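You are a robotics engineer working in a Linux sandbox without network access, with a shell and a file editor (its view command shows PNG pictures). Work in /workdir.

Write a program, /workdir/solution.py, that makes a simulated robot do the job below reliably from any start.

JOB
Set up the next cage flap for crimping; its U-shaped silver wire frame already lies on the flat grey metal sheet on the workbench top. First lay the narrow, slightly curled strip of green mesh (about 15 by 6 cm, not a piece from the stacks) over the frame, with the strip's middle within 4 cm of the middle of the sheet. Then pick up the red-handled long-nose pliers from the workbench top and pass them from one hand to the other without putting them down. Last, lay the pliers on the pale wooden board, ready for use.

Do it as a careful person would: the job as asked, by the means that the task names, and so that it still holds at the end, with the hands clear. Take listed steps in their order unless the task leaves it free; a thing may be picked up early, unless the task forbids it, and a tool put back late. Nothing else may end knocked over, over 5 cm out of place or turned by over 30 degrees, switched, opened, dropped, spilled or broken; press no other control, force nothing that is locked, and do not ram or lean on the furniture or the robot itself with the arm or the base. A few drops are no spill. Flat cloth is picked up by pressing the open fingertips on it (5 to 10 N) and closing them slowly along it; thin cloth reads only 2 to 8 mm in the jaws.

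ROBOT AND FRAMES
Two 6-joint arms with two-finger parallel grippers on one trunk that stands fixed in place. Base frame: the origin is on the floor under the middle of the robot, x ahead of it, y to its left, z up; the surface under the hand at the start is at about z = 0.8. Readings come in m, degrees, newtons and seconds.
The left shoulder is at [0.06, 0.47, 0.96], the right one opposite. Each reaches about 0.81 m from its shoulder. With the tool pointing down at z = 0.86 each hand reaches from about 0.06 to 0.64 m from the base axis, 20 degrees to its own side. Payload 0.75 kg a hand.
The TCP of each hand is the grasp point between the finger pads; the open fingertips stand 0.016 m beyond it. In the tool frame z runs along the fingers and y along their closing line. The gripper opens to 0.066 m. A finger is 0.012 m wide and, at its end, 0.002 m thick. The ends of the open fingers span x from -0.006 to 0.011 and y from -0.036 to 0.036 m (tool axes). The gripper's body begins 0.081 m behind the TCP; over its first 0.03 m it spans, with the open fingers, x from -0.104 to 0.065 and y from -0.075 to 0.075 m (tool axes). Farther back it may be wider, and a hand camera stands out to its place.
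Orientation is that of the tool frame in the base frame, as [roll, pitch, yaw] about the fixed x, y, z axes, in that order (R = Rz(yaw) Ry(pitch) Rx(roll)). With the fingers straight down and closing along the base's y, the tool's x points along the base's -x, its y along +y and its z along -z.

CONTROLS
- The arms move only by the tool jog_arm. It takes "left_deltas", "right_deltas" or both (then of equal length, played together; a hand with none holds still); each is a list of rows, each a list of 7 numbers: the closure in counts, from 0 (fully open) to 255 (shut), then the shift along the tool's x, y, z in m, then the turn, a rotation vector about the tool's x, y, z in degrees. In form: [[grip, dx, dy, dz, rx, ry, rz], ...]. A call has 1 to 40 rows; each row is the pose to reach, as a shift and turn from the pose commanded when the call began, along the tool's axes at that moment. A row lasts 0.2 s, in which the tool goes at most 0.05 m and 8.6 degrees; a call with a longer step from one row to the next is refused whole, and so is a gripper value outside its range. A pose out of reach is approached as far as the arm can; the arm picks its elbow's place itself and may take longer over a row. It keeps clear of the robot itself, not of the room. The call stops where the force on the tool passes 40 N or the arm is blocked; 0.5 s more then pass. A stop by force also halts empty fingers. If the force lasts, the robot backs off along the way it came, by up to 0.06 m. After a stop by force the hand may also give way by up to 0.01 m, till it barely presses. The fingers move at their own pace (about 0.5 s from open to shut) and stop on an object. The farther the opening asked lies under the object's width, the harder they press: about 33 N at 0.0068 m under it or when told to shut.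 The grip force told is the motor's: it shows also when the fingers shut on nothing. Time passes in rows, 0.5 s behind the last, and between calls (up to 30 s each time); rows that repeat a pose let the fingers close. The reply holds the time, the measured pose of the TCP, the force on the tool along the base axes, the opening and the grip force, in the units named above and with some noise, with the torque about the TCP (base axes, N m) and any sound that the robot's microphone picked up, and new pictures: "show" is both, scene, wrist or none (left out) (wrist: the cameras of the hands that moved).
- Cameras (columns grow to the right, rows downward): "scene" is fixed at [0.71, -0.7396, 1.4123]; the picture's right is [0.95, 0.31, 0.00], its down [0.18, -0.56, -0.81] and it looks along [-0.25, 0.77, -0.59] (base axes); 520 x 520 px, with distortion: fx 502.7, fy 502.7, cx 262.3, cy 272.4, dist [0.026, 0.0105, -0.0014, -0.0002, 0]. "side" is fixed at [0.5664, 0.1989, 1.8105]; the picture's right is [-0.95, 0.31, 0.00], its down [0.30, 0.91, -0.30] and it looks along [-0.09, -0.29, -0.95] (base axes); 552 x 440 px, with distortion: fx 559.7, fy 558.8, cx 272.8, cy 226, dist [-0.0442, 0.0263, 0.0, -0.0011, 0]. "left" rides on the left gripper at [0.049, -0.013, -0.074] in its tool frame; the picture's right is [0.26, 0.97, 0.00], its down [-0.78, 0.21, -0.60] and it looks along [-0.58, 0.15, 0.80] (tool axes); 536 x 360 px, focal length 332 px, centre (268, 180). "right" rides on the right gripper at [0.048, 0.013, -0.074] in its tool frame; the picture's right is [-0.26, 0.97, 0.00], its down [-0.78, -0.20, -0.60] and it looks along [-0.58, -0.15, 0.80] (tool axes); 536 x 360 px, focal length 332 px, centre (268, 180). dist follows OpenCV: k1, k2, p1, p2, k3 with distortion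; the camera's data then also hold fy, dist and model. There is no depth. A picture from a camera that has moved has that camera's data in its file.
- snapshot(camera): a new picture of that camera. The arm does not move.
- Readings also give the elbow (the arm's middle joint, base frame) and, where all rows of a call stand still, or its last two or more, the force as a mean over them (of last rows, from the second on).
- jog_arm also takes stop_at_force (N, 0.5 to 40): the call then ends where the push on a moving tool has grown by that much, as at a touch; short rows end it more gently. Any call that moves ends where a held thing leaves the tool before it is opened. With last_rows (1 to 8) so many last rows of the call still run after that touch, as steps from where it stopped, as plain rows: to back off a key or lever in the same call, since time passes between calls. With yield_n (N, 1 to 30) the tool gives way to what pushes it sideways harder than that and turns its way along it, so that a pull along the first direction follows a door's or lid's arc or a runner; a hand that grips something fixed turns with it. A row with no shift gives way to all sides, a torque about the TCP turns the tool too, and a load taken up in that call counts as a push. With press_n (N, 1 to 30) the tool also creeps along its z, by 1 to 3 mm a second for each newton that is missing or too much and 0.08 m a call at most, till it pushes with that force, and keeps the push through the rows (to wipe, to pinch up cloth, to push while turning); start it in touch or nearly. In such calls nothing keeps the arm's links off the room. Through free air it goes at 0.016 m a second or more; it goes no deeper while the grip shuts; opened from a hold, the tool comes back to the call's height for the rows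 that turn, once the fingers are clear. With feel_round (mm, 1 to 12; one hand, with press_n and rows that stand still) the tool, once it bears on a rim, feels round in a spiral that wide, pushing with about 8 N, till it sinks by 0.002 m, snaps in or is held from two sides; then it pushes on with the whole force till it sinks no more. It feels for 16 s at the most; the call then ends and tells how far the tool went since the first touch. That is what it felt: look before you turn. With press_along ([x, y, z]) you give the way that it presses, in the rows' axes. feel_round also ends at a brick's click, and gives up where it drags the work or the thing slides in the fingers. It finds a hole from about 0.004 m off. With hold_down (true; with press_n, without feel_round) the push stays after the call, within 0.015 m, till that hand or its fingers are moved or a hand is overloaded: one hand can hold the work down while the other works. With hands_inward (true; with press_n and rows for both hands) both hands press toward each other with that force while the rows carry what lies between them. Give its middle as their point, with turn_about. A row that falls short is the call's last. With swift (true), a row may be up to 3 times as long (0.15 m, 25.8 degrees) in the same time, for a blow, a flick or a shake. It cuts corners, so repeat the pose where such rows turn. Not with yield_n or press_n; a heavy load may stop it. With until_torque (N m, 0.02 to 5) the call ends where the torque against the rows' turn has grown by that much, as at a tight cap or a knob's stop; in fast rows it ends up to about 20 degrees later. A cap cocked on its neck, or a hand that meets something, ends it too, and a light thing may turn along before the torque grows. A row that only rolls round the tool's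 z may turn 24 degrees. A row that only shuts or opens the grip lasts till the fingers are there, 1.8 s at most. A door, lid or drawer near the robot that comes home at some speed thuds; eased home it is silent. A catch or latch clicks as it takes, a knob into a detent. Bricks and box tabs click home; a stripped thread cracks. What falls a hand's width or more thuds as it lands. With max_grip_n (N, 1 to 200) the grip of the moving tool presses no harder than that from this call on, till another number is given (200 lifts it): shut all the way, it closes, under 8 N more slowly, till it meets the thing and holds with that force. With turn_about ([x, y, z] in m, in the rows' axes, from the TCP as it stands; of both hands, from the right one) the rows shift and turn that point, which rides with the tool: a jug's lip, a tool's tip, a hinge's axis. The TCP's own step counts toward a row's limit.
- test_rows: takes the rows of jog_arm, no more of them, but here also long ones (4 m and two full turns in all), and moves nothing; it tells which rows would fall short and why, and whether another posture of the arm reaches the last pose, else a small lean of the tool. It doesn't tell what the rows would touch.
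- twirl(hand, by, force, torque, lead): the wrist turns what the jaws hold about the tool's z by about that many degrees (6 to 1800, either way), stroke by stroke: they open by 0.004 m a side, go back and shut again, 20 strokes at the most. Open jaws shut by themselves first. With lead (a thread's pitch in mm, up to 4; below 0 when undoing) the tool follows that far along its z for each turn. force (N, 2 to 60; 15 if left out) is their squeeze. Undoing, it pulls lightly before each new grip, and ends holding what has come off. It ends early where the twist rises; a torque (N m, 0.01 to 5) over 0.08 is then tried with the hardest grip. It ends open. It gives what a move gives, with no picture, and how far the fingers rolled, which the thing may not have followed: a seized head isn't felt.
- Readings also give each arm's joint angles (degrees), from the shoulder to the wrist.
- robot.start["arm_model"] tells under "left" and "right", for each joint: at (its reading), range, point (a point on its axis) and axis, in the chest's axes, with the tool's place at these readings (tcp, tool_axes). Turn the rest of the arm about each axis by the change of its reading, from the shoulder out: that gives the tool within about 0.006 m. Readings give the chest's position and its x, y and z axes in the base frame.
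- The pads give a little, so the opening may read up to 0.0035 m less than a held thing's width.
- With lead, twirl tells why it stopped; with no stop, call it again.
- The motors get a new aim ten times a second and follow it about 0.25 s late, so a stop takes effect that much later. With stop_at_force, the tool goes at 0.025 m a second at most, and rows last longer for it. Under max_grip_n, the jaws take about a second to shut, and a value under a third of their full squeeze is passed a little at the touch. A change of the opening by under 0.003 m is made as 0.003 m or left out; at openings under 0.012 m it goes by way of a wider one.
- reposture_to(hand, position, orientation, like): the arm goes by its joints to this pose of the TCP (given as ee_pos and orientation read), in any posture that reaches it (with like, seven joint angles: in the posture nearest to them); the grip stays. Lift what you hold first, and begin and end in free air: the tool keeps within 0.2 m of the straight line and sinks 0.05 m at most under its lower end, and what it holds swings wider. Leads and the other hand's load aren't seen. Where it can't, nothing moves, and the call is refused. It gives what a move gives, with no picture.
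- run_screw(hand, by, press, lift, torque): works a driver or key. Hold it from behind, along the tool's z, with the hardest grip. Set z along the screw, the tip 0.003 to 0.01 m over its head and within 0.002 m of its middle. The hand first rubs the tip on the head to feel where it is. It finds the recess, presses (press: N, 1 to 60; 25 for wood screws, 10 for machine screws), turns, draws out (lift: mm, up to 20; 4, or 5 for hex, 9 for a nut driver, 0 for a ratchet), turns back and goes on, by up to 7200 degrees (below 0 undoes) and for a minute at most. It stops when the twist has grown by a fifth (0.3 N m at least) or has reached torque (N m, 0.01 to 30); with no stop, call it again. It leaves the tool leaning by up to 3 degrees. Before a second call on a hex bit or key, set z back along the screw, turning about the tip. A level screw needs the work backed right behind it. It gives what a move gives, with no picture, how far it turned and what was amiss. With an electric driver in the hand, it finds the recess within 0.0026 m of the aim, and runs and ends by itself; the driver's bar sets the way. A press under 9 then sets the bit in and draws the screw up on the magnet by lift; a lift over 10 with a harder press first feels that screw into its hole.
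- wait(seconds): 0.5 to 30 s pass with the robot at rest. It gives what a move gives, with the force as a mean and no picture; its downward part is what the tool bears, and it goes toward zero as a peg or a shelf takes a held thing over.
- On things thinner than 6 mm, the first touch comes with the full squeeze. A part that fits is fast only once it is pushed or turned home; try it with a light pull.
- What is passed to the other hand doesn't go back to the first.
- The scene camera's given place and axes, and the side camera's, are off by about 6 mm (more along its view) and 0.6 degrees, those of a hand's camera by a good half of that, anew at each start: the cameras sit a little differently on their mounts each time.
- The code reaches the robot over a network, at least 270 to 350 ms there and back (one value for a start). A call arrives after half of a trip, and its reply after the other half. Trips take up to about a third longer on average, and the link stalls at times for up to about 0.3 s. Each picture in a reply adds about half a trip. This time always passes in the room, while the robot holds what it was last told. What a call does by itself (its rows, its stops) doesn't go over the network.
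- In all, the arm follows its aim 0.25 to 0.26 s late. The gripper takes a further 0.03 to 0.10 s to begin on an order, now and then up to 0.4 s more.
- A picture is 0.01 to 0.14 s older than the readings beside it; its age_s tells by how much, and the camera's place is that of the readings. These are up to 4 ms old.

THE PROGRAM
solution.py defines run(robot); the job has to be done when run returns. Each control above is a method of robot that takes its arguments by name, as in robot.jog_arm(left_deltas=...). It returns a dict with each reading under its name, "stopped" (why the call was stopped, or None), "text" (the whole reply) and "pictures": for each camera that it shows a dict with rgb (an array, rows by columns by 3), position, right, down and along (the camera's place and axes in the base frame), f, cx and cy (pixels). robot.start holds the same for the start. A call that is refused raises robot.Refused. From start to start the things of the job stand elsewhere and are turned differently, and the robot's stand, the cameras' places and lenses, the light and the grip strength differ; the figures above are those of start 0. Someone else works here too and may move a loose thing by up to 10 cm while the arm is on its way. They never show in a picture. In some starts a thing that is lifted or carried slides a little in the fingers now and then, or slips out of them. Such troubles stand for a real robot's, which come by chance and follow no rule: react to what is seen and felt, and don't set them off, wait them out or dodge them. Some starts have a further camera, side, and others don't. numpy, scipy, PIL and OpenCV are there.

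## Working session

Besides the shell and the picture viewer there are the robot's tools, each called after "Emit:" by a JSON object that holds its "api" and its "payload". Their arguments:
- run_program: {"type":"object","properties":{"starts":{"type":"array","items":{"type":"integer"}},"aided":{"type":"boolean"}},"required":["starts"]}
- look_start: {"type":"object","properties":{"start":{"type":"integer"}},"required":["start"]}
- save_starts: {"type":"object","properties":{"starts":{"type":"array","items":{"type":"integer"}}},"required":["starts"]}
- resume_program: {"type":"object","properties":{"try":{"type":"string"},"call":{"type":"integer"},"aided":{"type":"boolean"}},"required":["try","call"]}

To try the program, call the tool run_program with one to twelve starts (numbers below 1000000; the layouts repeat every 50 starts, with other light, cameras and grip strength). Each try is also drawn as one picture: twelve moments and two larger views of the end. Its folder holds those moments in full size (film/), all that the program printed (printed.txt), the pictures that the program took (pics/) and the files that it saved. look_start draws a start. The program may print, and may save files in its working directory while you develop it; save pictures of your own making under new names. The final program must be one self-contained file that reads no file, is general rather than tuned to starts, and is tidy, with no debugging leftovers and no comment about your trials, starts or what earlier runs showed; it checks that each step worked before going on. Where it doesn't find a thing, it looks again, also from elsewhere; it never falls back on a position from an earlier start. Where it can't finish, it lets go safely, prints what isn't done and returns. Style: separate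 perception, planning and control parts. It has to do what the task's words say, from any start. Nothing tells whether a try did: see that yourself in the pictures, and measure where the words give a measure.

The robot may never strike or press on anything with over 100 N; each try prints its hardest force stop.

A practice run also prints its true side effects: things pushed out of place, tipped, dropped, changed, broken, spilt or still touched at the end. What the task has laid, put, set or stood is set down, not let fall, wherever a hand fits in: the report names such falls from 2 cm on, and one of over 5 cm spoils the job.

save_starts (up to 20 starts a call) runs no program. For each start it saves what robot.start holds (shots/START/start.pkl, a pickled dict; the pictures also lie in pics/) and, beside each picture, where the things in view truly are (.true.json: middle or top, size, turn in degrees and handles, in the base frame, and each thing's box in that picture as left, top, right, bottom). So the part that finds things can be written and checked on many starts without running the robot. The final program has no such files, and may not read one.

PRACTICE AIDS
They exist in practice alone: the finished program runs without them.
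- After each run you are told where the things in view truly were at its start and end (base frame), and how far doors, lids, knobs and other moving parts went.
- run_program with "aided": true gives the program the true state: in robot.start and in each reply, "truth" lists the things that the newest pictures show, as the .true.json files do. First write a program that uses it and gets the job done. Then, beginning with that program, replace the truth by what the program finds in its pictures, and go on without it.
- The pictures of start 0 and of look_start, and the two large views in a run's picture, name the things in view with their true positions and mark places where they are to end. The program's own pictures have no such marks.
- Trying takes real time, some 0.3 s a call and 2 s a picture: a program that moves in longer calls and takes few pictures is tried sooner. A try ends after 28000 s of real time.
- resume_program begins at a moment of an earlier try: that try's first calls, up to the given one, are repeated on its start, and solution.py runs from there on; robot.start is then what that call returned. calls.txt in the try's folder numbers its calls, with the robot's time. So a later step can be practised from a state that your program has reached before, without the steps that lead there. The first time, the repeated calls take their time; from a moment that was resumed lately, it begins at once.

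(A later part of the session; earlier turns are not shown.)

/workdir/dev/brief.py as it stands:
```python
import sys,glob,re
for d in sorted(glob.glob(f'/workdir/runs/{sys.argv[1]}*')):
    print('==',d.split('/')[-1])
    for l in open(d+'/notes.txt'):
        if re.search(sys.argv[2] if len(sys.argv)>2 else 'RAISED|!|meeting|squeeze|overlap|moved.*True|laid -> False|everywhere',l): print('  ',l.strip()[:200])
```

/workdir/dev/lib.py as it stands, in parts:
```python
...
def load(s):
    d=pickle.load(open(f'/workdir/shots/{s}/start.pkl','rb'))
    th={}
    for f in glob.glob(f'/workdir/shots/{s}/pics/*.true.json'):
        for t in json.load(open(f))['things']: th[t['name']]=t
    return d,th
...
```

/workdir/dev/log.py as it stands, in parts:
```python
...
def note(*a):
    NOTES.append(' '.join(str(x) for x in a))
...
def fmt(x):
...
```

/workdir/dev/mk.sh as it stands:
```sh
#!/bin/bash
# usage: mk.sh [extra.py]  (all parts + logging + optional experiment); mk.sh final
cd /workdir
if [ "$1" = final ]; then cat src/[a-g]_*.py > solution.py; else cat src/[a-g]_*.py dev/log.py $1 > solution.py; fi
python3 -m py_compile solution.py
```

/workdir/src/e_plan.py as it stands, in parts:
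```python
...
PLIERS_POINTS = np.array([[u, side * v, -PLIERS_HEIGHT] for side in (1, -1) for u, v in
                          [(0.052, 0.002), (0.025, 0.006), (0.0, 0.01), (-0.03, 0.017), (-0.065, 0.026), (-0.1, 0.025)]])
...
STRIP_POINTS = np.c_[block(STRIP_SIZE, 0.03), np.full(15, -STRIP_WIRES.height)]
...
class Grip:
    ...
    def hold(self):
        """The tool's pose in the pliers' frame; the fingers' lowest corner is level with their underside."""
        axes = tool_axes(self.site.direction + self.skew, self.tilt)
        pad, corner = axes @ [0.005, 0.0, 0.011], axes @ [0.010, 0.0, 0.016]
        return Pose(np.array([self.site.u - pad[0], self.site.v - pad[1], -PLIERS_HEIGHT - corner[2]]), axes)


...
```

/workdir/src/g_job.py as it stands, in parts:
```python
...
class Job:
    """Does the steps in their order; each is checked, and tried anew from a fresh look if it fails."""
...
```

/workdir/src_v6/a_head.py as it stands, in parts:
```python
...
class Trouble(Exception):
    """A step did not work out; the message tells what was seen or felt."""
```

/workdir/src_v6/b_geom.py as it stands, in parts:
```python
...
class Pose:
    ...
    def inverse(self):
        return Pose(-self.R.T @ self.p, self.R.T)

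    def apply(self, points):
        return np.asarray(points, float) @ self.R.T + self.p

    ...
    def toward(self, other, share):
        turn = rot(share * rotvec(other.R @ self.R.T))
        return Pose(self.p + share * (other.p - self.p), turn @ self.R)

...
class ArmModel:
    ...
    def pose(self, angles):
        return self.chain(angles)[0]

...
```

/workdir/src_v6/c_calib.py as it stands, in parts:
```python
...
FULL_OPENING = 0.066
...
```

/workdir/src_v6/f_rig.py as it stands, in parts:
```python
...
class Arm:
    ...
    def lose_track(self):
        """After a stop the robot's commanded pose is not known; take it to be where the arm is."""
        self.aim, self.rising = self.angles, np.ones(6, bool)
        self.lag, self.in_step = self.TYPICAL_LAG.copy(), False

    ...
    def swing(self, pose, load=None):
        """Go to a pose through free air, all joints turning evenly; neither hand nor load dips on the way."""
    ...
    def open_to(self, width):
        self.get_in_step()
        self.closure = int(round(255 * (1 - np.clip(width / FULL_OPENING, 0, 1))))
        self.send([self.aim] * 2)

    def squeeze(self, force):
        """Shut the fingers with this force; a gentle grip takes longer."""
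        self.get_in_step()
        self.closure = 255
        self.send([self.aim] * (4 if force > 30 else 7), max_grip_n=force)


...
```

Emit:
{"api": "run_program", "payload": {"starts": [26,27,28,29,30,31,32,33,34,35]}}

```text
start 26: the program ran to its end; ended at 226 s after 101 calls; force stops 0; side effects: none; picture: runs/056_start26/film.png
truly, at the start (base frame, m): curled fifteen by six centimetre mesh panel middle [0.363, 0.023, 0.807], turned -76.0 degrees; zinc sheet middle [0.41, -0.18, 0.801], turned -90.0 degrees; long-nose pliers middle [0.523, 0.049, 0.807], turned 11.0 degrees; cage base board middle [0.309, 0.287, 0.807], turned -70.0 degrees; wire frame middle [0.451, -0.159, 0.803], turned -90.0 degrees; long-nose pliers handle middle [0.498, 0.068, 0.807], turned to 0.0 degrees (shut 0.0, open 30.0); finished mesh flap middle [0.597, 0.352, 0.829], turned 138.0 degrees; finished mesh flap middle [0.602, 0.354, 0.836], turned 139.0 degrees; finished mesh flap middle [0.598, 0.344, 0.822], turned 138.0 degrees; finished mesh flap middle [0.601, 0.346, 0.825], turned 137.0 degrees; finished mesh flap middle [0.597, 0.356, 0.832], turned 134.0 degrees; finished mesh flap middle [0.59, 0.349, 0.815], turned 135.0 degrees; finished mesh flap middle [0.594, 0.343, 0.812], turned 136.0 degrees; finished mesh flap middle [0.592, 0.345, 0.808], turned 137.0 degrees; finished mesh flap middle [0.591, 0.361, 0.819], turned 131.0 degrees; finished mesh flap middle [0.591, 0.348, 0.802], turned 131.0 degrees
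truly, at the end (base frame, m): curled fifteen by six centimetre mesh panel middle [0.403, -0.17, 0.81], turned 180.0 degrees; zinc sheet middle [0.41, -0.18, 0.801], turned -90.0 degrees; long-nose pliers middle [0.333, 0.296, 0.822], turned 96.0 degrees; cage base board middle [0.309, 0.287, 0.807], turned -70.0 degrees; long-nose pliers handle middle [0.311, 0.273, 0.822], turned to 0.7 degrees (shut 0.0, open 30.0); bottle cap middle [0.589, -0.381, 0.995], turned -70.0 degrees; wire frame middle [0.451, -0.159, 0.803], turned -90.0 degrees; water bottle middle [0.589, -0.381, 0.899], turned -70.0 degrees
truly, parts that move: long-nose pliers handle turns from 0 (shut) to 30 (open) degrees: 0 at the start, 0 to 0.9 on the way, 0.7 at the end; row of wire ends turns from 0 (shut) to 100 (open) degrees: -0 at the start, -0 to -0 on the way, -0 at the end; row of wire tips turns from 0 (shut) to 120 (open) degrees: -0 at the start, -0 to -0 on the way, -0 at the end; row of wire ends turns from 0 (shut) to 100 (open) degrees: -0 at the start, -0 to -0 on the way, -0 at the end
Done: the strip lies over the frame, and the pliers changed hands and lie on the board.

start 27: the program ran to its end; ended at 205 s after 98 calls; force stops 0; side effects: none; picture: runs/056_start27/film.png
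truly, at the start (base frame, m): curled fifteen by six centimetre mesh panel middle [0.432, -0.048, 0.807], turned 38.0 degrees; zinc sheet middle [0.46, -0.23, 0.801], turned -90.0 degrees; long-nose pliers middle [0.62, -0.05, 0.807], turned -122.0 degrees; cage base board middle [0.43, 0.15, 0.807], turned 0.0 degrees; wire frame middle [0.501, -0.209, 0.803], turned -90.0 degrees; bottle cap middle [0.639, -0.431, 0.995], turned -70.0 degrees; water bottle middle [0.639, -0.431, 0.899], turned -70.0 degrees; long-nose pliers handle middle [0.65, -0.044, 0.807], turned to 0.0 degrees (shut 0.0, open 30.0)
truly, at the end (base frame, m): curled fifteen by six centimetre mesh panel middle [0.452, -0.219, 0.81], turned -1.0 degrees; zinc sheet middle [0.46, -0.23, 0.801], turned -90.0 degrees; long-nose pliers middle [0.433, 0.142, 0.822], turned 0.0 degrees; cage base board middle [0.43, 0.15, 0.807], turned 0.0 degrees; wire frame middle [0.501, -0.209, 0.803], turned -90.0 degrees; long-nose pliers handle middle [0.412, 0.165, 0.822], turned to 0.7 degrees (shut 0.0, open 30.0); bottle cap middle [0.639, -0.431, 0.995], turned -70.0 degrees
truly, parts that move: long-nose pliers handle turns from 0 (shut) to 30 (open) degrees: 0 at the start, 0 to 0.7 on the way, 0.7 at the end
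Done: the strip lies over the frame, and the pliers changed hands and lie on the board.

start 28: the program ran to its end; ended at 257 s after 115 calls; force stops 0; side effects: none; picture: runs/056_start28/film.png
truly, at the start (base frame, m): curled fifteen by six centimetre mesh panel middle [0.29, -0.032, 0.807], turned -14.0 degrees; zinc sheet middle [0.41, -0.23, 0.801], turned -90.0 degrees; long-nose pliers middle [0.673, -0.063, 0.807], turned -179.0 degrees; cage base board middle [0.38, 0.15, 0.807], turned 0.0 degrees; wire frame middle [0.451, -0.209, 0.803], turned -90.0 degrees; finished mesh flap middle [0.597, 0.294, 0.822], turned 138.0 degrees; finished mesh flap middle [0.596, 0.302, 0.829], turned 138.0 degrees; finished mesh flap middle [0.601, 0.296, 0.825], turned 137.0 degrees; finished mesh flap middle [0.594, 0.294, 0.812], turned 136.0 degrees; finished mesh flap middle [0.602, 0.304, 0.836], turned 139.0 degrees; finished mesh flap middle [0.59, 0.3, 0.815], turned 135.0 degrees; finished mesh flap middle [0.597, 0.306, 0.832], turned 134.0 degrees; finished mesh flap middle [0.592, 0.296, 0.808], turned 137.0 degrees; finished mesh flap middle [0.591, 0.298, 0.802], turned 131.0 degrees; finished mesh flap middle [0.591, 0.311, 0.819], turned 131.0 degrees; finished mesh flap middle [0.593, 0.299, 0.805], turned 133.0 degrees
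truly, at the end (base frame, m): curled fifteen by six centimetre mesh panel middle [0.397, -0.219, 0.81], turned -180.0 degrees; zinc sheet middle [0.41, -0.23, 0.801], turned -90.0 degrees; long-nose pliers middle [0.381, 0.138, 0.822], turned 0.0 degrees; cage base board middle [0.38, 0.15, 0.807], turned 0.0 degrees; wire frame middle [0.452, -0.208, 0.803], turned -90.0 degrees; long-nose pliers handle middle [0.36, 0.162, 0.822], turned to 0.0 degrees (shut 0.0, open 30.0); bottle cap middle [0.589, -0.431, 0.995], turned -70.0 degrees; water bottle middle [0.589, -0.431, 0.899], turned -70.0 degrees
truly, parts that move: row of wire tips turns from 0 (shut) to 120 (open) degrees: -0 at the start, -0 to -0 on the way, -0 at the end; row of wire ends turns from 0 (shut) to 100 (open) degrees: 0 at the start, 0 to 0 on the way, 0 at the end; row of wire tips turns from 0 (shut) to 120 (open) degrees: -0 at the start, -0 to -0 on the way, -0 at the end; row of wire tips turns from 0 (shut) to 120 (open) degrees: -0 at the start, -0 to -0 on the way, -0 at the end; long-nose pliers handle turns from 0 (shut) to 30 (open) degrees: 0 at the start, 0 to 0.1 on the way, 0 at the end; row of wire tips turns from 0 (shut) to 120 (open) degrees: -0 at the start, -0 to -0 on the way, -0 at the end; row of wire tips turns from 0 (shut) to 120 (open) degrees: -0 at the start, -0 to -0 on the way, -0 at the end; row of wire tips turns from 0 (shut) to 120 (open) degrees: -0 at the start, -0 to -0 on the way, -0 at the end
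Done: the strip lies over the frame, and the pliers changed hands and lie on the board.

start 29: the program ran to its end; ended at 320 s after 147 calls; force stops 0; side effects: none; picture: runs/056_start29/film.png
truly, at the start (base frame, m): curled fifteen by six centimetre mesh panel middle [0.383, -0.052, 0.807], turned -147.0 degrees; zinc sheet middle [0.46, -0.28, 0.801], turned -90.0 degrees; long-nose pliers middle [0.766, -0.083, 0.807], turned -175.0 degrees; cage base board middle [0.43, 0.1, 0.807], turned 0.0 degrees; wire frame middle [0.501, -0.259, 0.803], turned -90.0 degrees
truly, at the end (base frame, m): curled fifteen by six centimetre mesh panel middle [0.451, -0.267, 0.81], turned 180.0 degrees; zinc sheet middle [0.46, -0.28, 0.801], turned -90.0 degrees; long-nose pliers middle [0.439, 0.093, 0.822], turned 0.0 degrees; cage base board middle [0.43, 0.1, 0.807], turned 0.0 degrees; wire frame middle [0.501, -0.259, 0.803], turned -90.0 degrees; long-nose pliers handle middle [0.418, 0.116, 0.822], turned to 0.0 degrees (shut 0.0, open 30.0); bottle cap middle [0.639, -0.481, 0.995], turned -70.0 degrees
truly, parts that move: long-nose pliers handle turns from 0 (shut) to 30 (open) degrees: 0 at the start, 0 to 0.1 on the way, 0 at the end; row of wire tips turns from 0 (shut) to 120 (open) degrees: -0 at the start, -0 to -0 on the way, -0 at the end; row of wire tips turns from 0 (shut) to 120 (open) degrees: -0 at the start, -0 to -0 on the way, -0 at the end; row of wire tips turns from 0 (shut) to 120 (open) degrees: 0 at the start, 0 to 0 on the way, 0 at the end; row of wire tips turns from 0 (shut) to 120 (open) degrees: -0 at the start, -0 to -0 on the way, -0 at the end; row of wire tips turns from 0 (shut) to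 120 (open) degrees: -0 at the start, -0 to -0 on the way, -0 at the end; row of wire tips turns from 0 (shut) to 120 (open) degrees: -0 at the start, -0 to -0 on the way, -0 at the end; row of wire tips turns from 0 (shut) to 120 (open) degrees: -0 at the start, -0 to -0 on the way, -0 at the end
Done: the strip lies over the frame, and the pliers changed hands and lie on the board.

start 30: the program ran to its end; ended at 215 s after 98 calls; force stops 0; side effects: none; picture: runs/056_start30/film.png
truly, at the start (base frame, m): curled fifteen by six centimetre mesh panel middle [0.362, -0.005, 0.807], turned 154.0 degrees; zinc sheet middle [0.41, -0.23, 0.801], turned -90.0 degrees; long-nose pliers middle [0.672, -0.121, 0.807], turned -177.0 degrees; cage base board middle [0.356, 0.197, 0.807], turned 95.0 degrees; wire frame middle [0.451, -0.209, 0.803], turned -90.0 degrees; bottle cap middle [0.589, -0.431, 0.995], turned -70.0 degrees; water bottle middle [0.589, -0.431, 0.899], turned -70.0 degrees
truly, at the end (base frame, m): curled fifteen by six centimetre mesh panel middle [0.4, -0.22, 0.81], turned 1.0 degrees; zinc sheet middle [0.41, -0.23, 0.801], turned -90.0 degrees; long-nose pliers middle [0.347, 0.197, 0.822], turned -84.0 degrees; cage base board middle [0.356, 0.197, 0.807], turned 95.0 degrees; long-nose pliers handle middle [0.368, 0.22, 0.822], turned to 0.6 degrees (shut 0.0, open 30.0); wire frame middle [0.451, -0.209, 0.803], turned -90.0 degrees; bottle cap middle [0.589, -0.431, 0.995], turned -70.0 degrees; water bottle middle [0.589, -0.431, 0.899], turned -70.0 degrees
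truly, parts that move: row of wire tips turns from 0 (shut) to 120 (open) degrees: -0 at the start, -0 to -0 on the way, -0 at the end; row of wire ends turns from 0 (shut) to 100 (open) degrees: 0 at the start, 0 to 0 on the way, 0 at the end; row of wire tips turns from 0 (shut) to 120 (open) degrees: -0 at the start, -0 to -0 on the way, -0 at the end; row of wire tips turns from 0 (shut) to 120 (open) degrees: -0 at the start, -0 to -0 on the way, -0 at the end; long-nose pliers handle turns from 0 (shut) to 30 (open) degrees: 0 at the start, 0 to 0.6 on the way, 0.6 at the end
Done: the strip lies over the frame, and the pliers changed hands and lie on the board.

start 31: the program ran to its end; ended at 256 s after 121 calls; force stops 0; side effects: none; picture: runs/056_start31/film.png
truly, at the start (base frame, m): curled fifteen by six centimetre mesh panel middle [0.287, -0.017, 0.807], turned -114.0 degrees; zinc sheet middle [0.41, -0.23, 0.801], turned -90.0 degrees; long-nose pliers middle [0.579, 0.016, 0.807], turned -92.0 degrees; cage base board middle [0.38, 0.15, 0.807], turned 0.0 degrees; wire frame middle [0.451, -0.209, 0.803], turned -90.0 degrees; water bottle middle [0.589, -0.431, 0.899], turned -70.0 degrees; long-nose pliers handle middle [0.603, 0.036, 0.807], turned to 0.0 degrees (shut 0.0, open 30.0); finished mesh flap middle [0.598, 0.294, 0.822], turned 138.0 degrees; finished mesh flap middle [0.597, 0.302, 0.829], turned 138.0 degrees; finished mesh flap middle [0.601, 0.296, 0.825], turned 137.0 degrees; finished mesh flap middle [0.602, 0.304, 0.836], turned 139.0 degrees; finished mesh flap middle [0.597, 0.306, 0.832], turned 134.0 degrees; finished mesh flap middle [0.594, 0.293, 0.812], turned 136.0 degrees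; finished mesh flap middle [0.59, 0.299, 0.815], turned 135.0 degrees; finished mesh flap middle [0.592, 0.295, 0.808], turned 137.0 degrees; finished mesh flap middle [0.591, 0.311, 0.819], turned 131.0 degrees
truly, at the end (base frame, m): curled fifteen by six centimetre mesh panel middle [0.402, -0.219, 0.81], turned -180.0 degrees; zinc sheet middle [0.41, -0.23, 0.801], turned -90.0 degrees; long-nose pliers middle [0.379, 0.14, 0.822], turned -2.0 degrees; cage base board middle [0.38, 0.15, 0.807], turned 0.0 degrees; wire frame middle [0.451, -0.209, 0.803], turned -90.0 degrees; long-nose pliers handle middle [0.359, 0.164, 0.822], turned to 0.3 degrees (shut 0.0, open 30.0); water bottle middle [0.589, -0.431, 0.899], turned -70.0 degrees
truly, parts that move: long-nose pliers handle turns from 0 (shut) to 30 (open) degrees: 0 at the start, 0 to 0.6 on the way, 0.3 at the end; row of wire tips turns from 0 (shut) to 120 (open) degrees: -0 at the start, -0 to -0 on the way, -0 at the end; row of wire tips turns from 0 (shut) to 120 (open) degrees: -0 at the start, -0 to -0 on the way, -0 at the end; row of wire tips turns from 0 (shut) to 120 (open) degrees: -0 at the start, -0 to -0 on the way, -0 at the end; row of wire tips turns from 0 (shut) to 120 (open) degrees: -0 at the start, -0 to -0 on the way, -0 at the end; row of wire tips turns from 0 (shut) to 120 (open) degrees: -0 at the start, -0 to -0 on the way, -0 at the end; row of wire tips turns from 0 (shut) to 120 (open) degrees: -0 at the start, -0 to -0 on the way, -0 at the end; row of wire tips turns from 0 (shut) to 120 (open) degrees: -0 at the start, -0 to -0 on the way, -0 at the end
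Done: the strip lies over the frame, and the pliers changed hands and lie on the board.

start 32: the program ran to its end; ended at 206 s after 97 calls; force stops 0; side effects: none; picture: runs/056_start32/film.png
truly, at the start (base frame, m): curled fifteen by six centimetre mesh panel middle [0.388, -0.043, 0.807], turned 102.0 degrees; zinc sheet middle [0.41, -0.23, 0.801], turned -90.0 degrees; long-nose pliers middle [0.605, 0.05, 0.807], turned 100.0 degrees; cage base board middle [0.297, 0.197, 0.807], turned -91.0 degrees; wire frame middle [0.451, -0.209, 0.803], turned -90.0 degrees; long-nose pliers handle middle [0.586, 0.025, 0.807], turned to 0.0 degrees (shut 0.0, open 30.0); bottle cap middle [0.589, -0.431, 0.995], turned -70.0 degrees; finished mesh flap middle [0.598, 0.294, 0.822], turned 138.0 degrees; finished mesh flap middle [0.597, 0.302, 0.829], turned 138.0 degrees; finished mesh flap middle [0.601, 0.296, 0.825], turned 137.0 degrees; finished mesh flap middle [0.594, 0.293, 0.812], turned 136.0 degrees; finished mesh flap middle [0.59, 0.299, 0.815], turned 135.0 degrees; finished mesh flap middle [0.602, 0.304, 0.836], turned 139.0 degrees; finished mesh flap middle [0.597, 0.306, 0.832], turned 134.0 degrees; finished mesh flap middle [0.592, 0.295, 0.808], turned 137.0 degrees; water bottle middle [0.589, -0.431, 0.899], turned -70.0 degrees
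truly, at the end (base frame, m): curled fifteen by six centimetre mesh panel middle [0.404, -0.22, 0.81], turned -1.0 degrees; zinc sheet middle [0.41, -0.23, 0.801], turned -90.0 degrees; long-nose pliers middle [0.311, 0.199, 0.822], turned 86.0 degrees; cage base board middle [0.299, 0.197, 0.807], turned -91.0 degrees; long-nose pliers handle middle [0.285, 0.18, 0.822], turned to 0.6 degrees (shut 0.0, open 30.0); wire frame middle [0.451, -0.209, 0.803], turned -90.0 degrees; bottle cap middle [0.589, -0.431, 0.995], turned -70.0 degrees; water bottle middle [0.589, -0.431, 0.899], turned -70.0 degrees
truly, parts that move: long-nose pliers handle turns from 0 (shut) to 30 (open) degrees: 0 at the start, 0 to 0.6 on the way, 0.6 at the end; row of wire tips turns from 0 (shut) to 120 (open) degrees: -0 at the start, -0 to -0 on the way, -0 at the end; row of wire ends turns from 0 (shut) to 100 (open) degrees: -0 at the start, -0 to -0 on the way, -0 at the end; row of wire tips turns from 0 (shut) to 120 (open) degrees: -0 at the start, -0 to -0 on the way, -0 at the end; row of wire tips turns from 0 (shut) to 120 (open) degrees: -0 at the start, -0 to -0 on the way, -0 at the end; row of wire ends turns from 0 (shut) to 100 (open) degrees: 0 at the start, 0 to 0 on the way, 0 at the end; row of wire ends turns from 0 (shut) to 100 (open) degrees: -0 at the start, -0 to -0 on the way, -0 at the end; row of wire tips turns from 0 (shut) to 120 (open) degrees: -0 at the start, -0 to -0 on the way, -0 at the end
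Done: the strip lies over the frame, and the pliers changed hands and lie on the board.

start 33: the program ran to its end; ended at 218 s after 101 calls; force stops 0; side effects: none; picture: runs/056_start33/film.png
truly, at the start (base frame, m): curled fifteen by six centimetre mesh panel middle [0.336, -0.015, 0.807], turned 130.0 degrees; zinc sheet middle [0.41, -0.23, 0.801], turned -90.0 degrees; long-nose pliers middle [0.54, -0.074, 0.807], turned -26.0 degrees; cage base board middle [0.339, 0.217, 0.807], turned 103.0 degrees; wire frame middle [0.451, -0.209, 0.803], turned -90.0 degrees; bottle cap middle [0.589, -0.431, 0.995], turned -70.0 degrees; water bottle middle [0.589, -0.431, 0.899], turned -70.0 degrees; long-nose pliers handle middle [0.532, -0.044, 0.807], turned to 0.0 degrees (shut 0.0, open 30.0)
truly, at the end (base frame, m): curled fifteen by six centimetre mesh panel middle [0.409, -0.219, 0.81], turned -1.0 degrees; zinc sheet middle [0.41, -0.23, 0.801], turned -90.0 degrees; long-nose pliers middle [0.349, 0.214, 0.822], turned 88.0 degrees; cage base board middle [0.339, 0.217, 0.807], turned 103.0 degrees; long-nose pliers handle middle [0.324, 0.194, 0.822], turned to 0.9 degrees (shut 0.0, open 30.0); wire frame middle [0.451, -0.209, 0.803], turned -90.0 degrees; bottle cap middle [0.589, -0.431, 0.995], turned -70.0 degrees; water bottle middle [0.589, -0.431, 0.899], turned -70.0 degrees
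truly, parts that move: long-nose pliers handle turns from 0 (shut) to 30 (open) degrees: 0 at the start, 0 to 1.1 on the way, 0.9 at the end; row of wire tips turns from 0 (shut) to 120 (open) degrees: -0 at the start, -0 to -0 on the way, -0 at the end; row of wire tips turns from 0 (shut) to 120 (open) degrees: -0 at the start, -0 to -0 on the way, -0 at the end; row of wire tips turns from 0 (shut) to 120 (open) degrees: -0 at the start, -0 to -0 on the way, -0 at the end; row of wire tips turns from 0 (shut) to 120 (open) degrees: -0 at the start, -0 to -0 on the way, -0 at the end; row of wire tips turns from 0 (shut) to 120 (open) degrees: -0 at the start, -0 to -0 on the way, -0 at the end; row of wire tips turns from 0 (shut) to 120 (open) degrees: -0 at the start, -0 to -0 on the way, -0 at the end
Done: the strip lies over the frame, and the pliers changed hands and lie on the board.

start 34: the program ran to its end; ended at 256 s after 118 calls; force stops 0; side effects: none; picture: runs/056_start34/film.png
truly, at the start (base frame, m): curled fifteen by six centimetre mesh panel middle [0.336, -0.061, 0.807], turned 22.0 degrees; zinc sheet middle [0.41, -0.23, 0.801], turned -90.0 degrees; long-nose pliers middle [0.674, -0.125, 0.807], turned 134.0 degrees; cage base board middle [0.329, 0.163, 0.807], turned 74.0 degrees; wire frame middle [0.451, -0.209, 0.803], turned -90.0 degrees; bottle cap middle [0.589, -0.431, 0.995], turned -70.0 degrees; water bottle middle [0.589, -0.431, 0.899], turned -70.0 degrees; mesh square middle [0.741, 0.133, 0.848], turned -90.0 degrees; mesh square middle [0.742, 0.133, 0.846], turned -90.0 degrees; mesh square middle [0.742, 0.133, 0.844], turned -90.0 degrees; mesh square middle [0.742, 0.133,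 0.842], turned -90.0 degrees; long-nose pliers handle middle [0.672, -0.156, 0.807], turned to 0.0 degrees (shut 0.0, open 30.0); spike stand middle [0.726, 0.133, 0.867], turned -90.0 degrees; mesh square middle [0.743, 0.133, 0.84], turned -90.0 degrees; mesh square middle [0.742, 0.133, 0.838], turned -91.0 degrees; mesh square middle [0.743, 0.132, 0.836], turned -91.0 degrees
truly, at the end (base frame, m): curled fifteen by six centimetre mesh panel middle [0.41, -0.221, 0.81], turned -1.0 degrees; zinc sheet middle [0.41, -0.23, 0.801], turned -90.0 degrees; long-nose pliers middle [0.322, 0.164, 0.822], turned -104.0 degrees; cage base board middle [0.329, 0.163, 0.807], turned 74.0 degrees; long-nose pliers handle middle [0.35, 0.179, 0.822], turned to 0.1 degrees (shut 0.0, open 30.0); wire frame middle [0.451, -0.209, 0.803], turned -90.0 degrees; bottle cap middle [0.589, -0.431, 0.995], turned -70.0 degrees; water bottle middle [0.589, -0.431, 0.899], turned -70.0 degrees
truly, parts that move: long-nose pliers handle turns from 0 (shut) to 30 (open) degrees: 0 at the start, 0 to 0.2 on the way, 0.1 at the end; row of wire tips turns from 0 (shut) to 120 (open) degrees: -0 at the start, -0 to -0 on the way, -0 at the end
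Done: the strip lies over the frame, and the pliers changed hands and lie on the board.

start 35: the program ran to its end; ended at 252 s after 114 calls; force stops 0; side effects: none; picture: runs/056_start35/film.png
truly, at the start (base frame, m): curled fifteen by six centimetre mesh panel middle [0.493, 0.045, 0.807], turned 88.0 degrees; zinc sheet middle [0.41, -0.18, 0.801], turned -90.0 degrees; long-nose pliers middle [0.651, 0.071, 0.807], turned 172.0 degrees; cage base board middle [0.309, 0.236, 0.807], turned -120.0 degrees; wire frame middle [0.451, -0.159, 0.803], turned -90.0 degrees; long-nose pliers handle middle [0.669, 0.045, 0.807], turned to 0.0 degrees (shut 0.0, open 30.0); bottle cap middle [0.589, -0.381, 0.995], turned -70.0 degrees
truly, at the end (base frame, m): curled fifteen by six centimetre mesh panel middle [0.4, -0.173, 0.81], turned 0.0 degrees; zinc sheet middle [0.41, -0.18, 0.801], turned -90.0 degrees; long-nose pliers middle [0.322, 0.232, 0.822], turned 59.0 degrees; cage base board middle [0.309, 0.236, 0.807], turned -120.0 degrees; long-nose pliers handle middle [0.291, 0.226, 0.822], turned to 0.0 degrees (shut 0.0, open 30.0); bottle cap middle [0.589, -0.381, 0.995], turned -70.0 degrees; wire frame middle [0.451, -0.159, 0.803], turned -90.0 degrees; water bottle middle [0.589, -0.381, 0.899], turned -70.0 degrees
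truly, parts that move: long-nose pliers handle turns from 0 (shut) to 30 (open) degrees: 0 at the start, 0 to 0.5 on the way, 0 at the end; row of wire ends turns from 0 (shut) to 100 (open) degrees: -0 at the start, -0 to -0 on the way, -0 at the end; row of wire tips turns from 0 (shut) to 120 (open) degrees: -0 at the start, -0 to -0 on the way, -0 at the end; row of wire ends turns from 0 (shut) to 100 (open) degrees: -0 at the start, -0 to -0 on the way, -0 at the end; row of wire tips turns from 0 (shut) to 120 (open) degrees: -0 at the start, -0 to -0 on the way, -0 at the end; row of wire tips turns from 0 (shut) to 120 (open) degrees: -0 at the start, -0 to -0 on the way, -0 at the end; row of wire tips turns from 0 (shut) to 120 (open) degrees: -0 at the start, -0 to -0 on the way, -0 at the end; row of wire tips turns from 0 (shut) to 120 (open) degrees: -0 at the start, -0 to -0 on the way, -0 at the end
Done: the strip lies over the frame, and the pliers changed hands and lie on the board.
```

View /workdir/runs/056_start29/film.png

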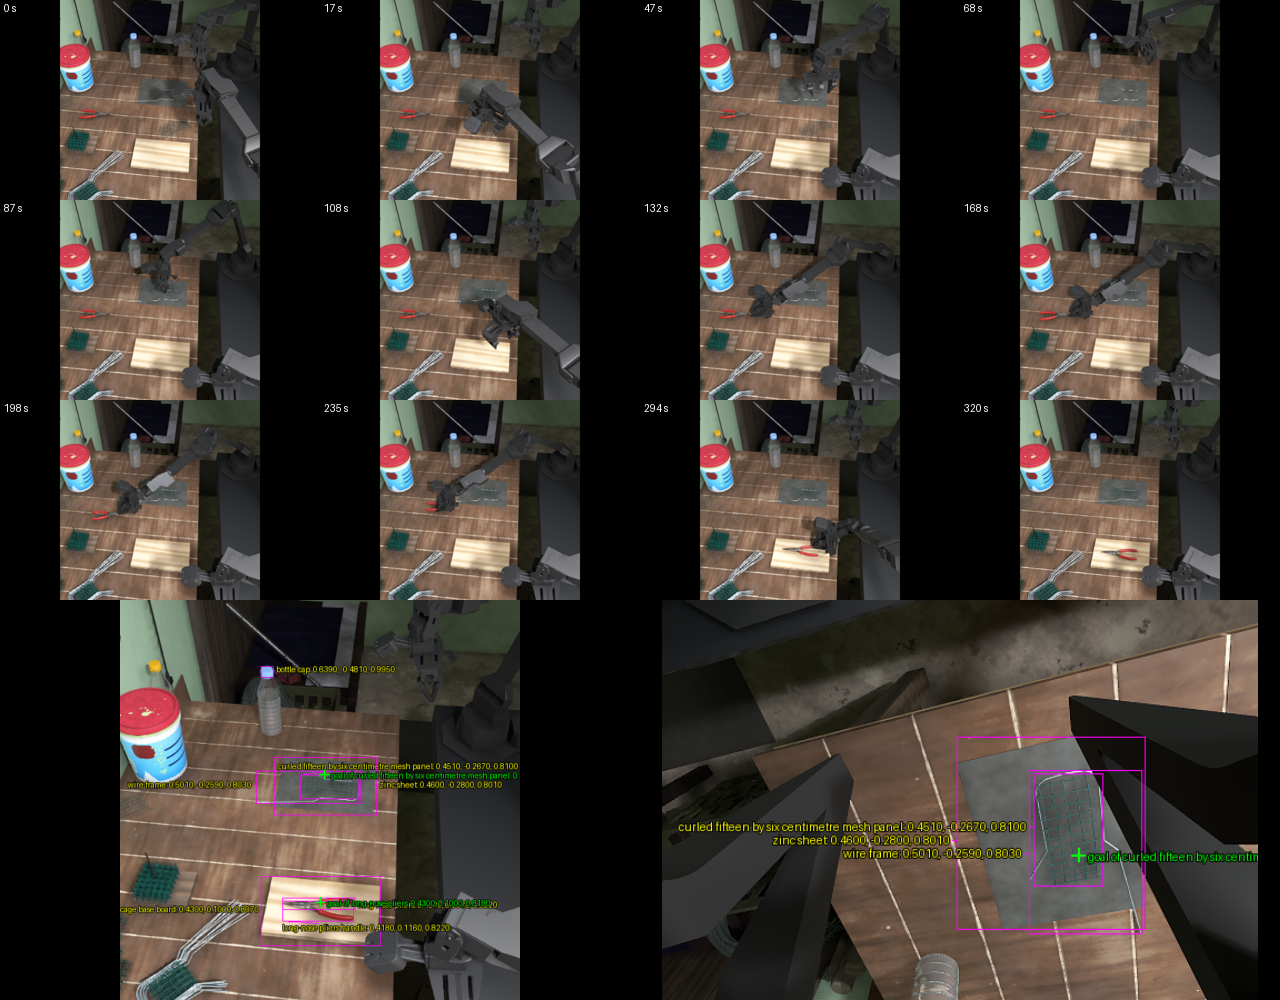

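```bash
cd /workdir; python3 dev/brief.py 056 'RAISED|!|overlap|moved.*True|laid -> False|everywhere'
```

```text
== 056_start26
   67 overlap 0.87
   85 overlap 0.89
== 056_start27
   65 overlap 0.84
   81 overlap 0.95
== 056_start28
   82 overlap 0.76
   98 overlap 0.92
== 056_start29
   112 overlap 0.84
   129 overlap 0.92
== 056_start30
   67 overlap 0.84
   82 overlap 0.94
== 056_start31
   88 overlap 0.78
   104 overlap 0.97
== 056_start32
   65 overlap 0.85
   81 overlap 0.82
== 056_start33
   68 overlap 0.86
   84 overlap 0.86
== 056_start34
   87 overlap 0.83
   102 overlap 0.94
== 056_start35
   82 overlap 0.78
   98 overlap 0.84
```

```bash
cd /workdir; ls dev; python3 - <<'E'
import json,glob
for s in range(40):
    got={}
    for f in glob.glob(f'shots/{s}/pics/*.true.json'):
        d=json.load(open(f))
        items=d if isinstance(d,list) else d.get('things',d)
        for t in items:
            got.setdefault(t.get('name'),t)
    p=got.get('long-nose pliers'); b=got.get('cage base board'); z=got.get('zinc sheet')
    if s==0: print(p)
    print(s, p and (p.get('middle'),p.get('turn')), z and z.get('middle'))
E
```

```text
an10.py
an11.py
an12.py
an13.py
an14.py
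an15.py
an16.py
an17.py
an18.py
an19.py
an20.py
an21.py
an3.py
an30.py
an31.py
an32.py
an33.py
an34.py
an35.py
an36.py
an37.py
an38.py
an39.py
an4.py
an40.py
an5.py
an6.py
an7.py
an8.py
an9.py
base.py
brief.py
e1.py
e10.py
e11.py
e12.py
e13.py
e14.py
e15.py
e16.py
e2.py
e20.py
e21.py
e22.py
e23.py
e24.py
e3.py
e30.py
e4.py
e5.py
e6.py
e7.py
e8.py
e9.py
ids.txt
lib.py
log.py
mk.sh
off.py
pics.py
plan.py
reach.py
res.py
seam.py
seams.py
sheet.py
table.py
tips.pkl
tug.sh
zoom.py
{'name': 'long-nose pliers', 'centre': [0.777, 0.01, 0.807], 'size': [0.152, 0.034, 0.014], 'yaw': 156.0, 'tilt': 0, 'foot_top_z': [0.799, 0.815], 'box': [85, 322, 171, 338]}
0 (None, None) None
1 (None, None) None
2 (None, None) None
3 (None, None) None
4 (None, None) None
5 (None, None) None
6 (None, None) None
7 (None, None) None
8 (None, None) None
9 (None, None) None
10 (None, None) None
11 (None, None) None
12 (None, None) None
13 (None, None) None
14 (None, None) None
15 (None, None) None
16 (None, None) None
17 (None, None) None
18 (None, None) None
19 (None, None) None
20 (None, None) None
21 (None, None) None
22 (None, None) None
23 (None, None) None
24 (None, None) None
25 (None, None) None
26 (None, None) None
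27 (None, None) None
28 (None, None) None
29 (None, None) None
30 (None, None) None
31 (None, None) None
32 (None, None) None
33 (None, None) None
34 (None, None) None
35 (None, None) None
36 (None, None) None
37 (None, None) None
38 (None, None) None
39 (None, None) None
```

View /workdir/start0/pics/000_side.png

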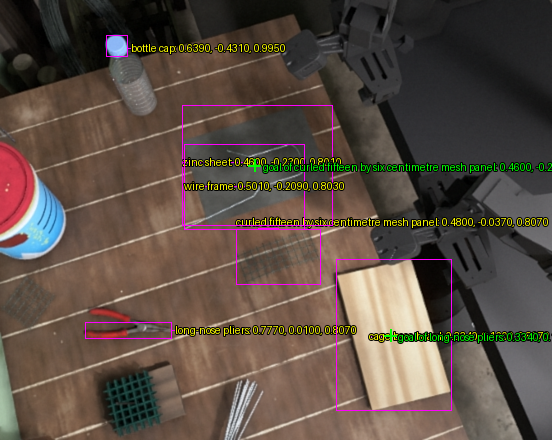

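```bash
cd /workdir; cat dev/reach.py | head -40; cat dev/base.py | head -30; python3 - <<'E'
import json,glob
for s in range(40):
    got={}
    for f in glob.glob(f'shots/{s}/pics/*.true.json'):
        d=json.load(open(f))
        items=d if isinstance(d,list) else d.get('things',d)
        for t in items:
            got.setdefault(t.get('name'),t)
    p=got.get('long-nose pliers'); b=got.get('cage base board'); z=got.get('zinc sheet')
    print(s, p and (p.get('centre')[:2],p.get('yaw')), z and z.get('centre')[:2], b and b.get('centre')[:2])
E
```

```text
import sys; sys.path.insert(0,'dev')
from lib import *
from base import down
for s in range(40):
    d,th=load(s);t=th['long-nose pliers'];a=np.radians(t['yaw']);u=np.array([np.cos(a),np.sin(a),0]);v=np.array([-np.sin(a),np.cos(a),0])
    piv=np.array(t['centre'])+0.024*u+0.0097*v
    row=[]
    for h,sy in(('R',-0.47),('L',0.47)):
        S=np.array([0.06,sy,0.96]);o=[]
        for su in(0.035,0,-0.04,-0.085):
            best='--'
            g=piv+su*u; hd=t['yaw'] if (g-S)@u>0 else t['yaw']+180
            for th_ in range(0,56,5):
                R=down(hd,th_); P=g-R@[0.0025,0,0.008]; P[2]=0.801+0.016*np.cos(np.radians(th_))+0.011*np.sin(np.radians(th_))
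                if np.linalg.norm(P-0.2*R[:,2]-S)<0.597: best='%2d'%th_;break
            o.append(best)
        row.append(h+' '+' '.join(o))
    print('%2d'%s,' | '.join(row),end='\n' if s%2 else '    ||   ')
import pickle
import numpy as np, cv2
from scipy.spatial.transform import Rotation as Rot
def unit(v): return np.asarray(v,float)/np.linalg.norm(v)
def rv(v): return Rot.from_rotvec(np.asarray(v,float),degrees=True).as_matrix()
def down(yaw,pitch=0,roll=0):
    """yaw: heading of tool -x; pitch: z leans toward heading"""
    return rv([0,0,yaw])@rv([0,-pitch,0])@rv([roll,0,0])@np.diag([-1.,1,-1])
class Rig:
    def __init__(s,robot):
        s.r=robot; s.last=robot.start; s.log=[('start',robot.start)]; s.grip={'left':0,'right':0}
    def pose(s,h):
        return np.array(s.last[h+'_ee_pos']),Rot.from_euler('xyz',s.last[h+'_orientation'],degrees=True).as_matrix()
    def note(s,tag,r):
        s.last=r if 'left_ee_pos' in r else s.last
        s.log.append((tag,r))
        return r
    def delta(s,h,dp,dR=None,tag='',speed=0.03,turn=6,hold=0,**kw):
        p,R=s.pose(h)
        d=R.T@np.asarray(dp,float); w=np.zeros(3) if dR is None else Rot.from_matrix(R.T@dR@R).as_rotvec(degrees=True)
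        n=int(min(38,max(1,np.ceil(np.linalg.norm(d)/speed),np.ceil(np.linalg.norm(w)/turn))))
        rows=[[s.grip[h],*map(float,d*k/n),*map(float,w*k/n)] for k in range(1,n+1)]
        rows+=[rows[-1]]*hold
        r=s.r.jog_arm(**{h+'_deltas':rows},**kw)
        return s.note(tag,r)
    def go(s,h,p,R,it=2,tag='',**kw):
        for i in range(it):
            p0,R0=s.pose(h)
            r=s.delta(h,np.asarray(p)-p0,R@R0.T,tag=tag,**kw)
            p1,R1=s.pose(h)
0 ([0.777, 0.01], 156.0) [0.46, -0.23] [0.334, 0.16]
1 ([0.676, -0.107], 68.0) [0.41, -0.23] [0.308, 0.221]
2 ([0.63, 0.026], 68.0) [0.41, -0.18] [0.347, 0.276]
3 ([0.586, 0.032], -62.0) [0.41, -0.23] [0.353, 0.192]
4 ([0.618, -0.027], -178.0) [0.41, -0.23] [0.35, 0.194]
5 ([0.555, -0.028], 75.0) [0.41, -0.23] [0.288, 0.152]
6 ([0.568, 0.039], 133.0) [0.41, -0.18] [0.359, 0.232]
7 ([0.658, 0.063], 99.0) [0.46, -0.18] [0.396, 0.228]
8 ([0.718, 0.076], -177.0) [0.41, -0.18] [0.38, 0.2]
9 ([0.673, -0.04], 136.0) [0.41, -0.23] [0.354, 0.159]
10 ([0.629, 0.003], 8.0) [0.41, -0.23] [0.335, 0.17]
11 ([0.721, 0.0], 129.0) [0.41, -0.18] [0.352, 0.238]
12 ([0.68, -0.091], -167.0) [0.41, -0.23] [0.314, 0.207]
13 ([0.712, -0.034], -151.0) [0.41, -0.28] [0.38, 0.1]
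14 ([0.609, 0.045], -108.0) [0.41, -0.18] [0.32, 0.222]
15 ([0.656, -0.044], 177.0) [0.41, -0.23] [0.38, 0.15]
16 ([0.571, -0.008], -135.0) [0.46, -0.23] [0.43, 0.15]
17 ([0.738, 0.008], -153.0) [0.46, -0.23] [0.43, 0.15]
18 ([0.588, 0.042], 81.0) [0.46, -0.18] [0.345, 0.26]
19 ([0.699, 0.015], -151.0) [0.41, -0.23] [0.38, 0.15]
20 ([0.637, -0.041], 9.0) [0.41, -0.18] [0.38, 0.2]
21 ([0.537, -0.015], 25.0) [0.41, -0.18] [0.38, 0.2]
22 ([0.729, -0.002], -139.0) [0.46, -0.23] [0.353, 0.202]
23 ([0.674, -0.052], -172.0) [0.41, -0.23] [0.318, 0.159]
24 ([0.65, -0.002], -83.0) [0.41, -0.23] [0.347, 0.191]
25 ([0.568, -0.052], 163.0) [0.41, -0.28] [0.38, 0.1]
26 ([0.523, 0.049], 11.0) [0.41, -0.18] [0.309, 0.287]
27 ([0.62, -0.05], -122.0) [0.46, -0.23] [0.43, 0.15]
28 ([0.673, -0.063], -179.0) [0.41, -0.23] [0.38, 0.15]
29 ([0.766, -0.083], -175.0) [0.46, -0.28] [0.43, 0.1]
30 ([0.672, -0.121], -177.0) [0.41, -0.23] [0.356, 0.197]
31 ([0.579, 0.016], -92.0) [0.41, -0.23] [0.38, 0.15]
32 ([0.605, 0.05], 100.0) [0.41, -0.23] [0.297, 0.197]
33 ([0.54, -0.074], -26.0) [0.41, -0.23] [0.339, 0.217]
34 ([0.674, -0.125], 134.0) [0.41, -0.23] [0.329, 0.163]
35 ([0.651, 0.071], 172.0) [0.41, -0.18] [0.309, 0.236]
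36 ([0.716, -0.015], -111.0) [0.46, -0.23] [0.43, 0.15]
37 ([0.634, -0.075], -91.0) [0.41, -0.28] [0.361, 0.092]
38 ([0.673, -0.089], 103.0) [0.41, -0.18] [0.38, 0.2]
39 ([0.673, 0.001], -38.0) [0.41, -0.23] [0.329, 0.274]
```

```bash
cd /workdir; cat > dev/e31.py <<'E'

# ---- fault injection: lose each load once on its way ----
_carry=Job.carry
DROPPED=set()
def carry(self,arm,goal):
    load=self.loads[arm.hand]
    kind='strip' if load.name=='strip' else ('second' if self.second_hand else 'first')
    if kind in DROPPED: return _carry(self,arm,goal)
    DROPPED.add(kind)
    rng=np.random.default_rng(int(abs(arm.pose.p[0])*1e7))
    share=rng.uniform(0.2,0.95)
    mid=arm.pose.toward(goal@load.hold,share)
    try:
        arm.swing(mid,load.hold.inverse().apply(STRIP_POINTS if load.name=='strip' else PLIERS_POINTS))
    except Trouble as e: note('inj swing',e)
    arm.open_to(FULL_OPENING if kind=='strip' else 0.024)
    arm.squeeze(load.squeeze)
    note('   ! INJECT',kind,f'{share:.2f}',fmt(arm.pose@load.hold.inverse()),arm.width)
    arm.lose_track()
    raise Trouble('injected drop of '+kind)
Job.carry=carry
E
dev/mk.sh dev/e31.py
```

```text
(no output)
```

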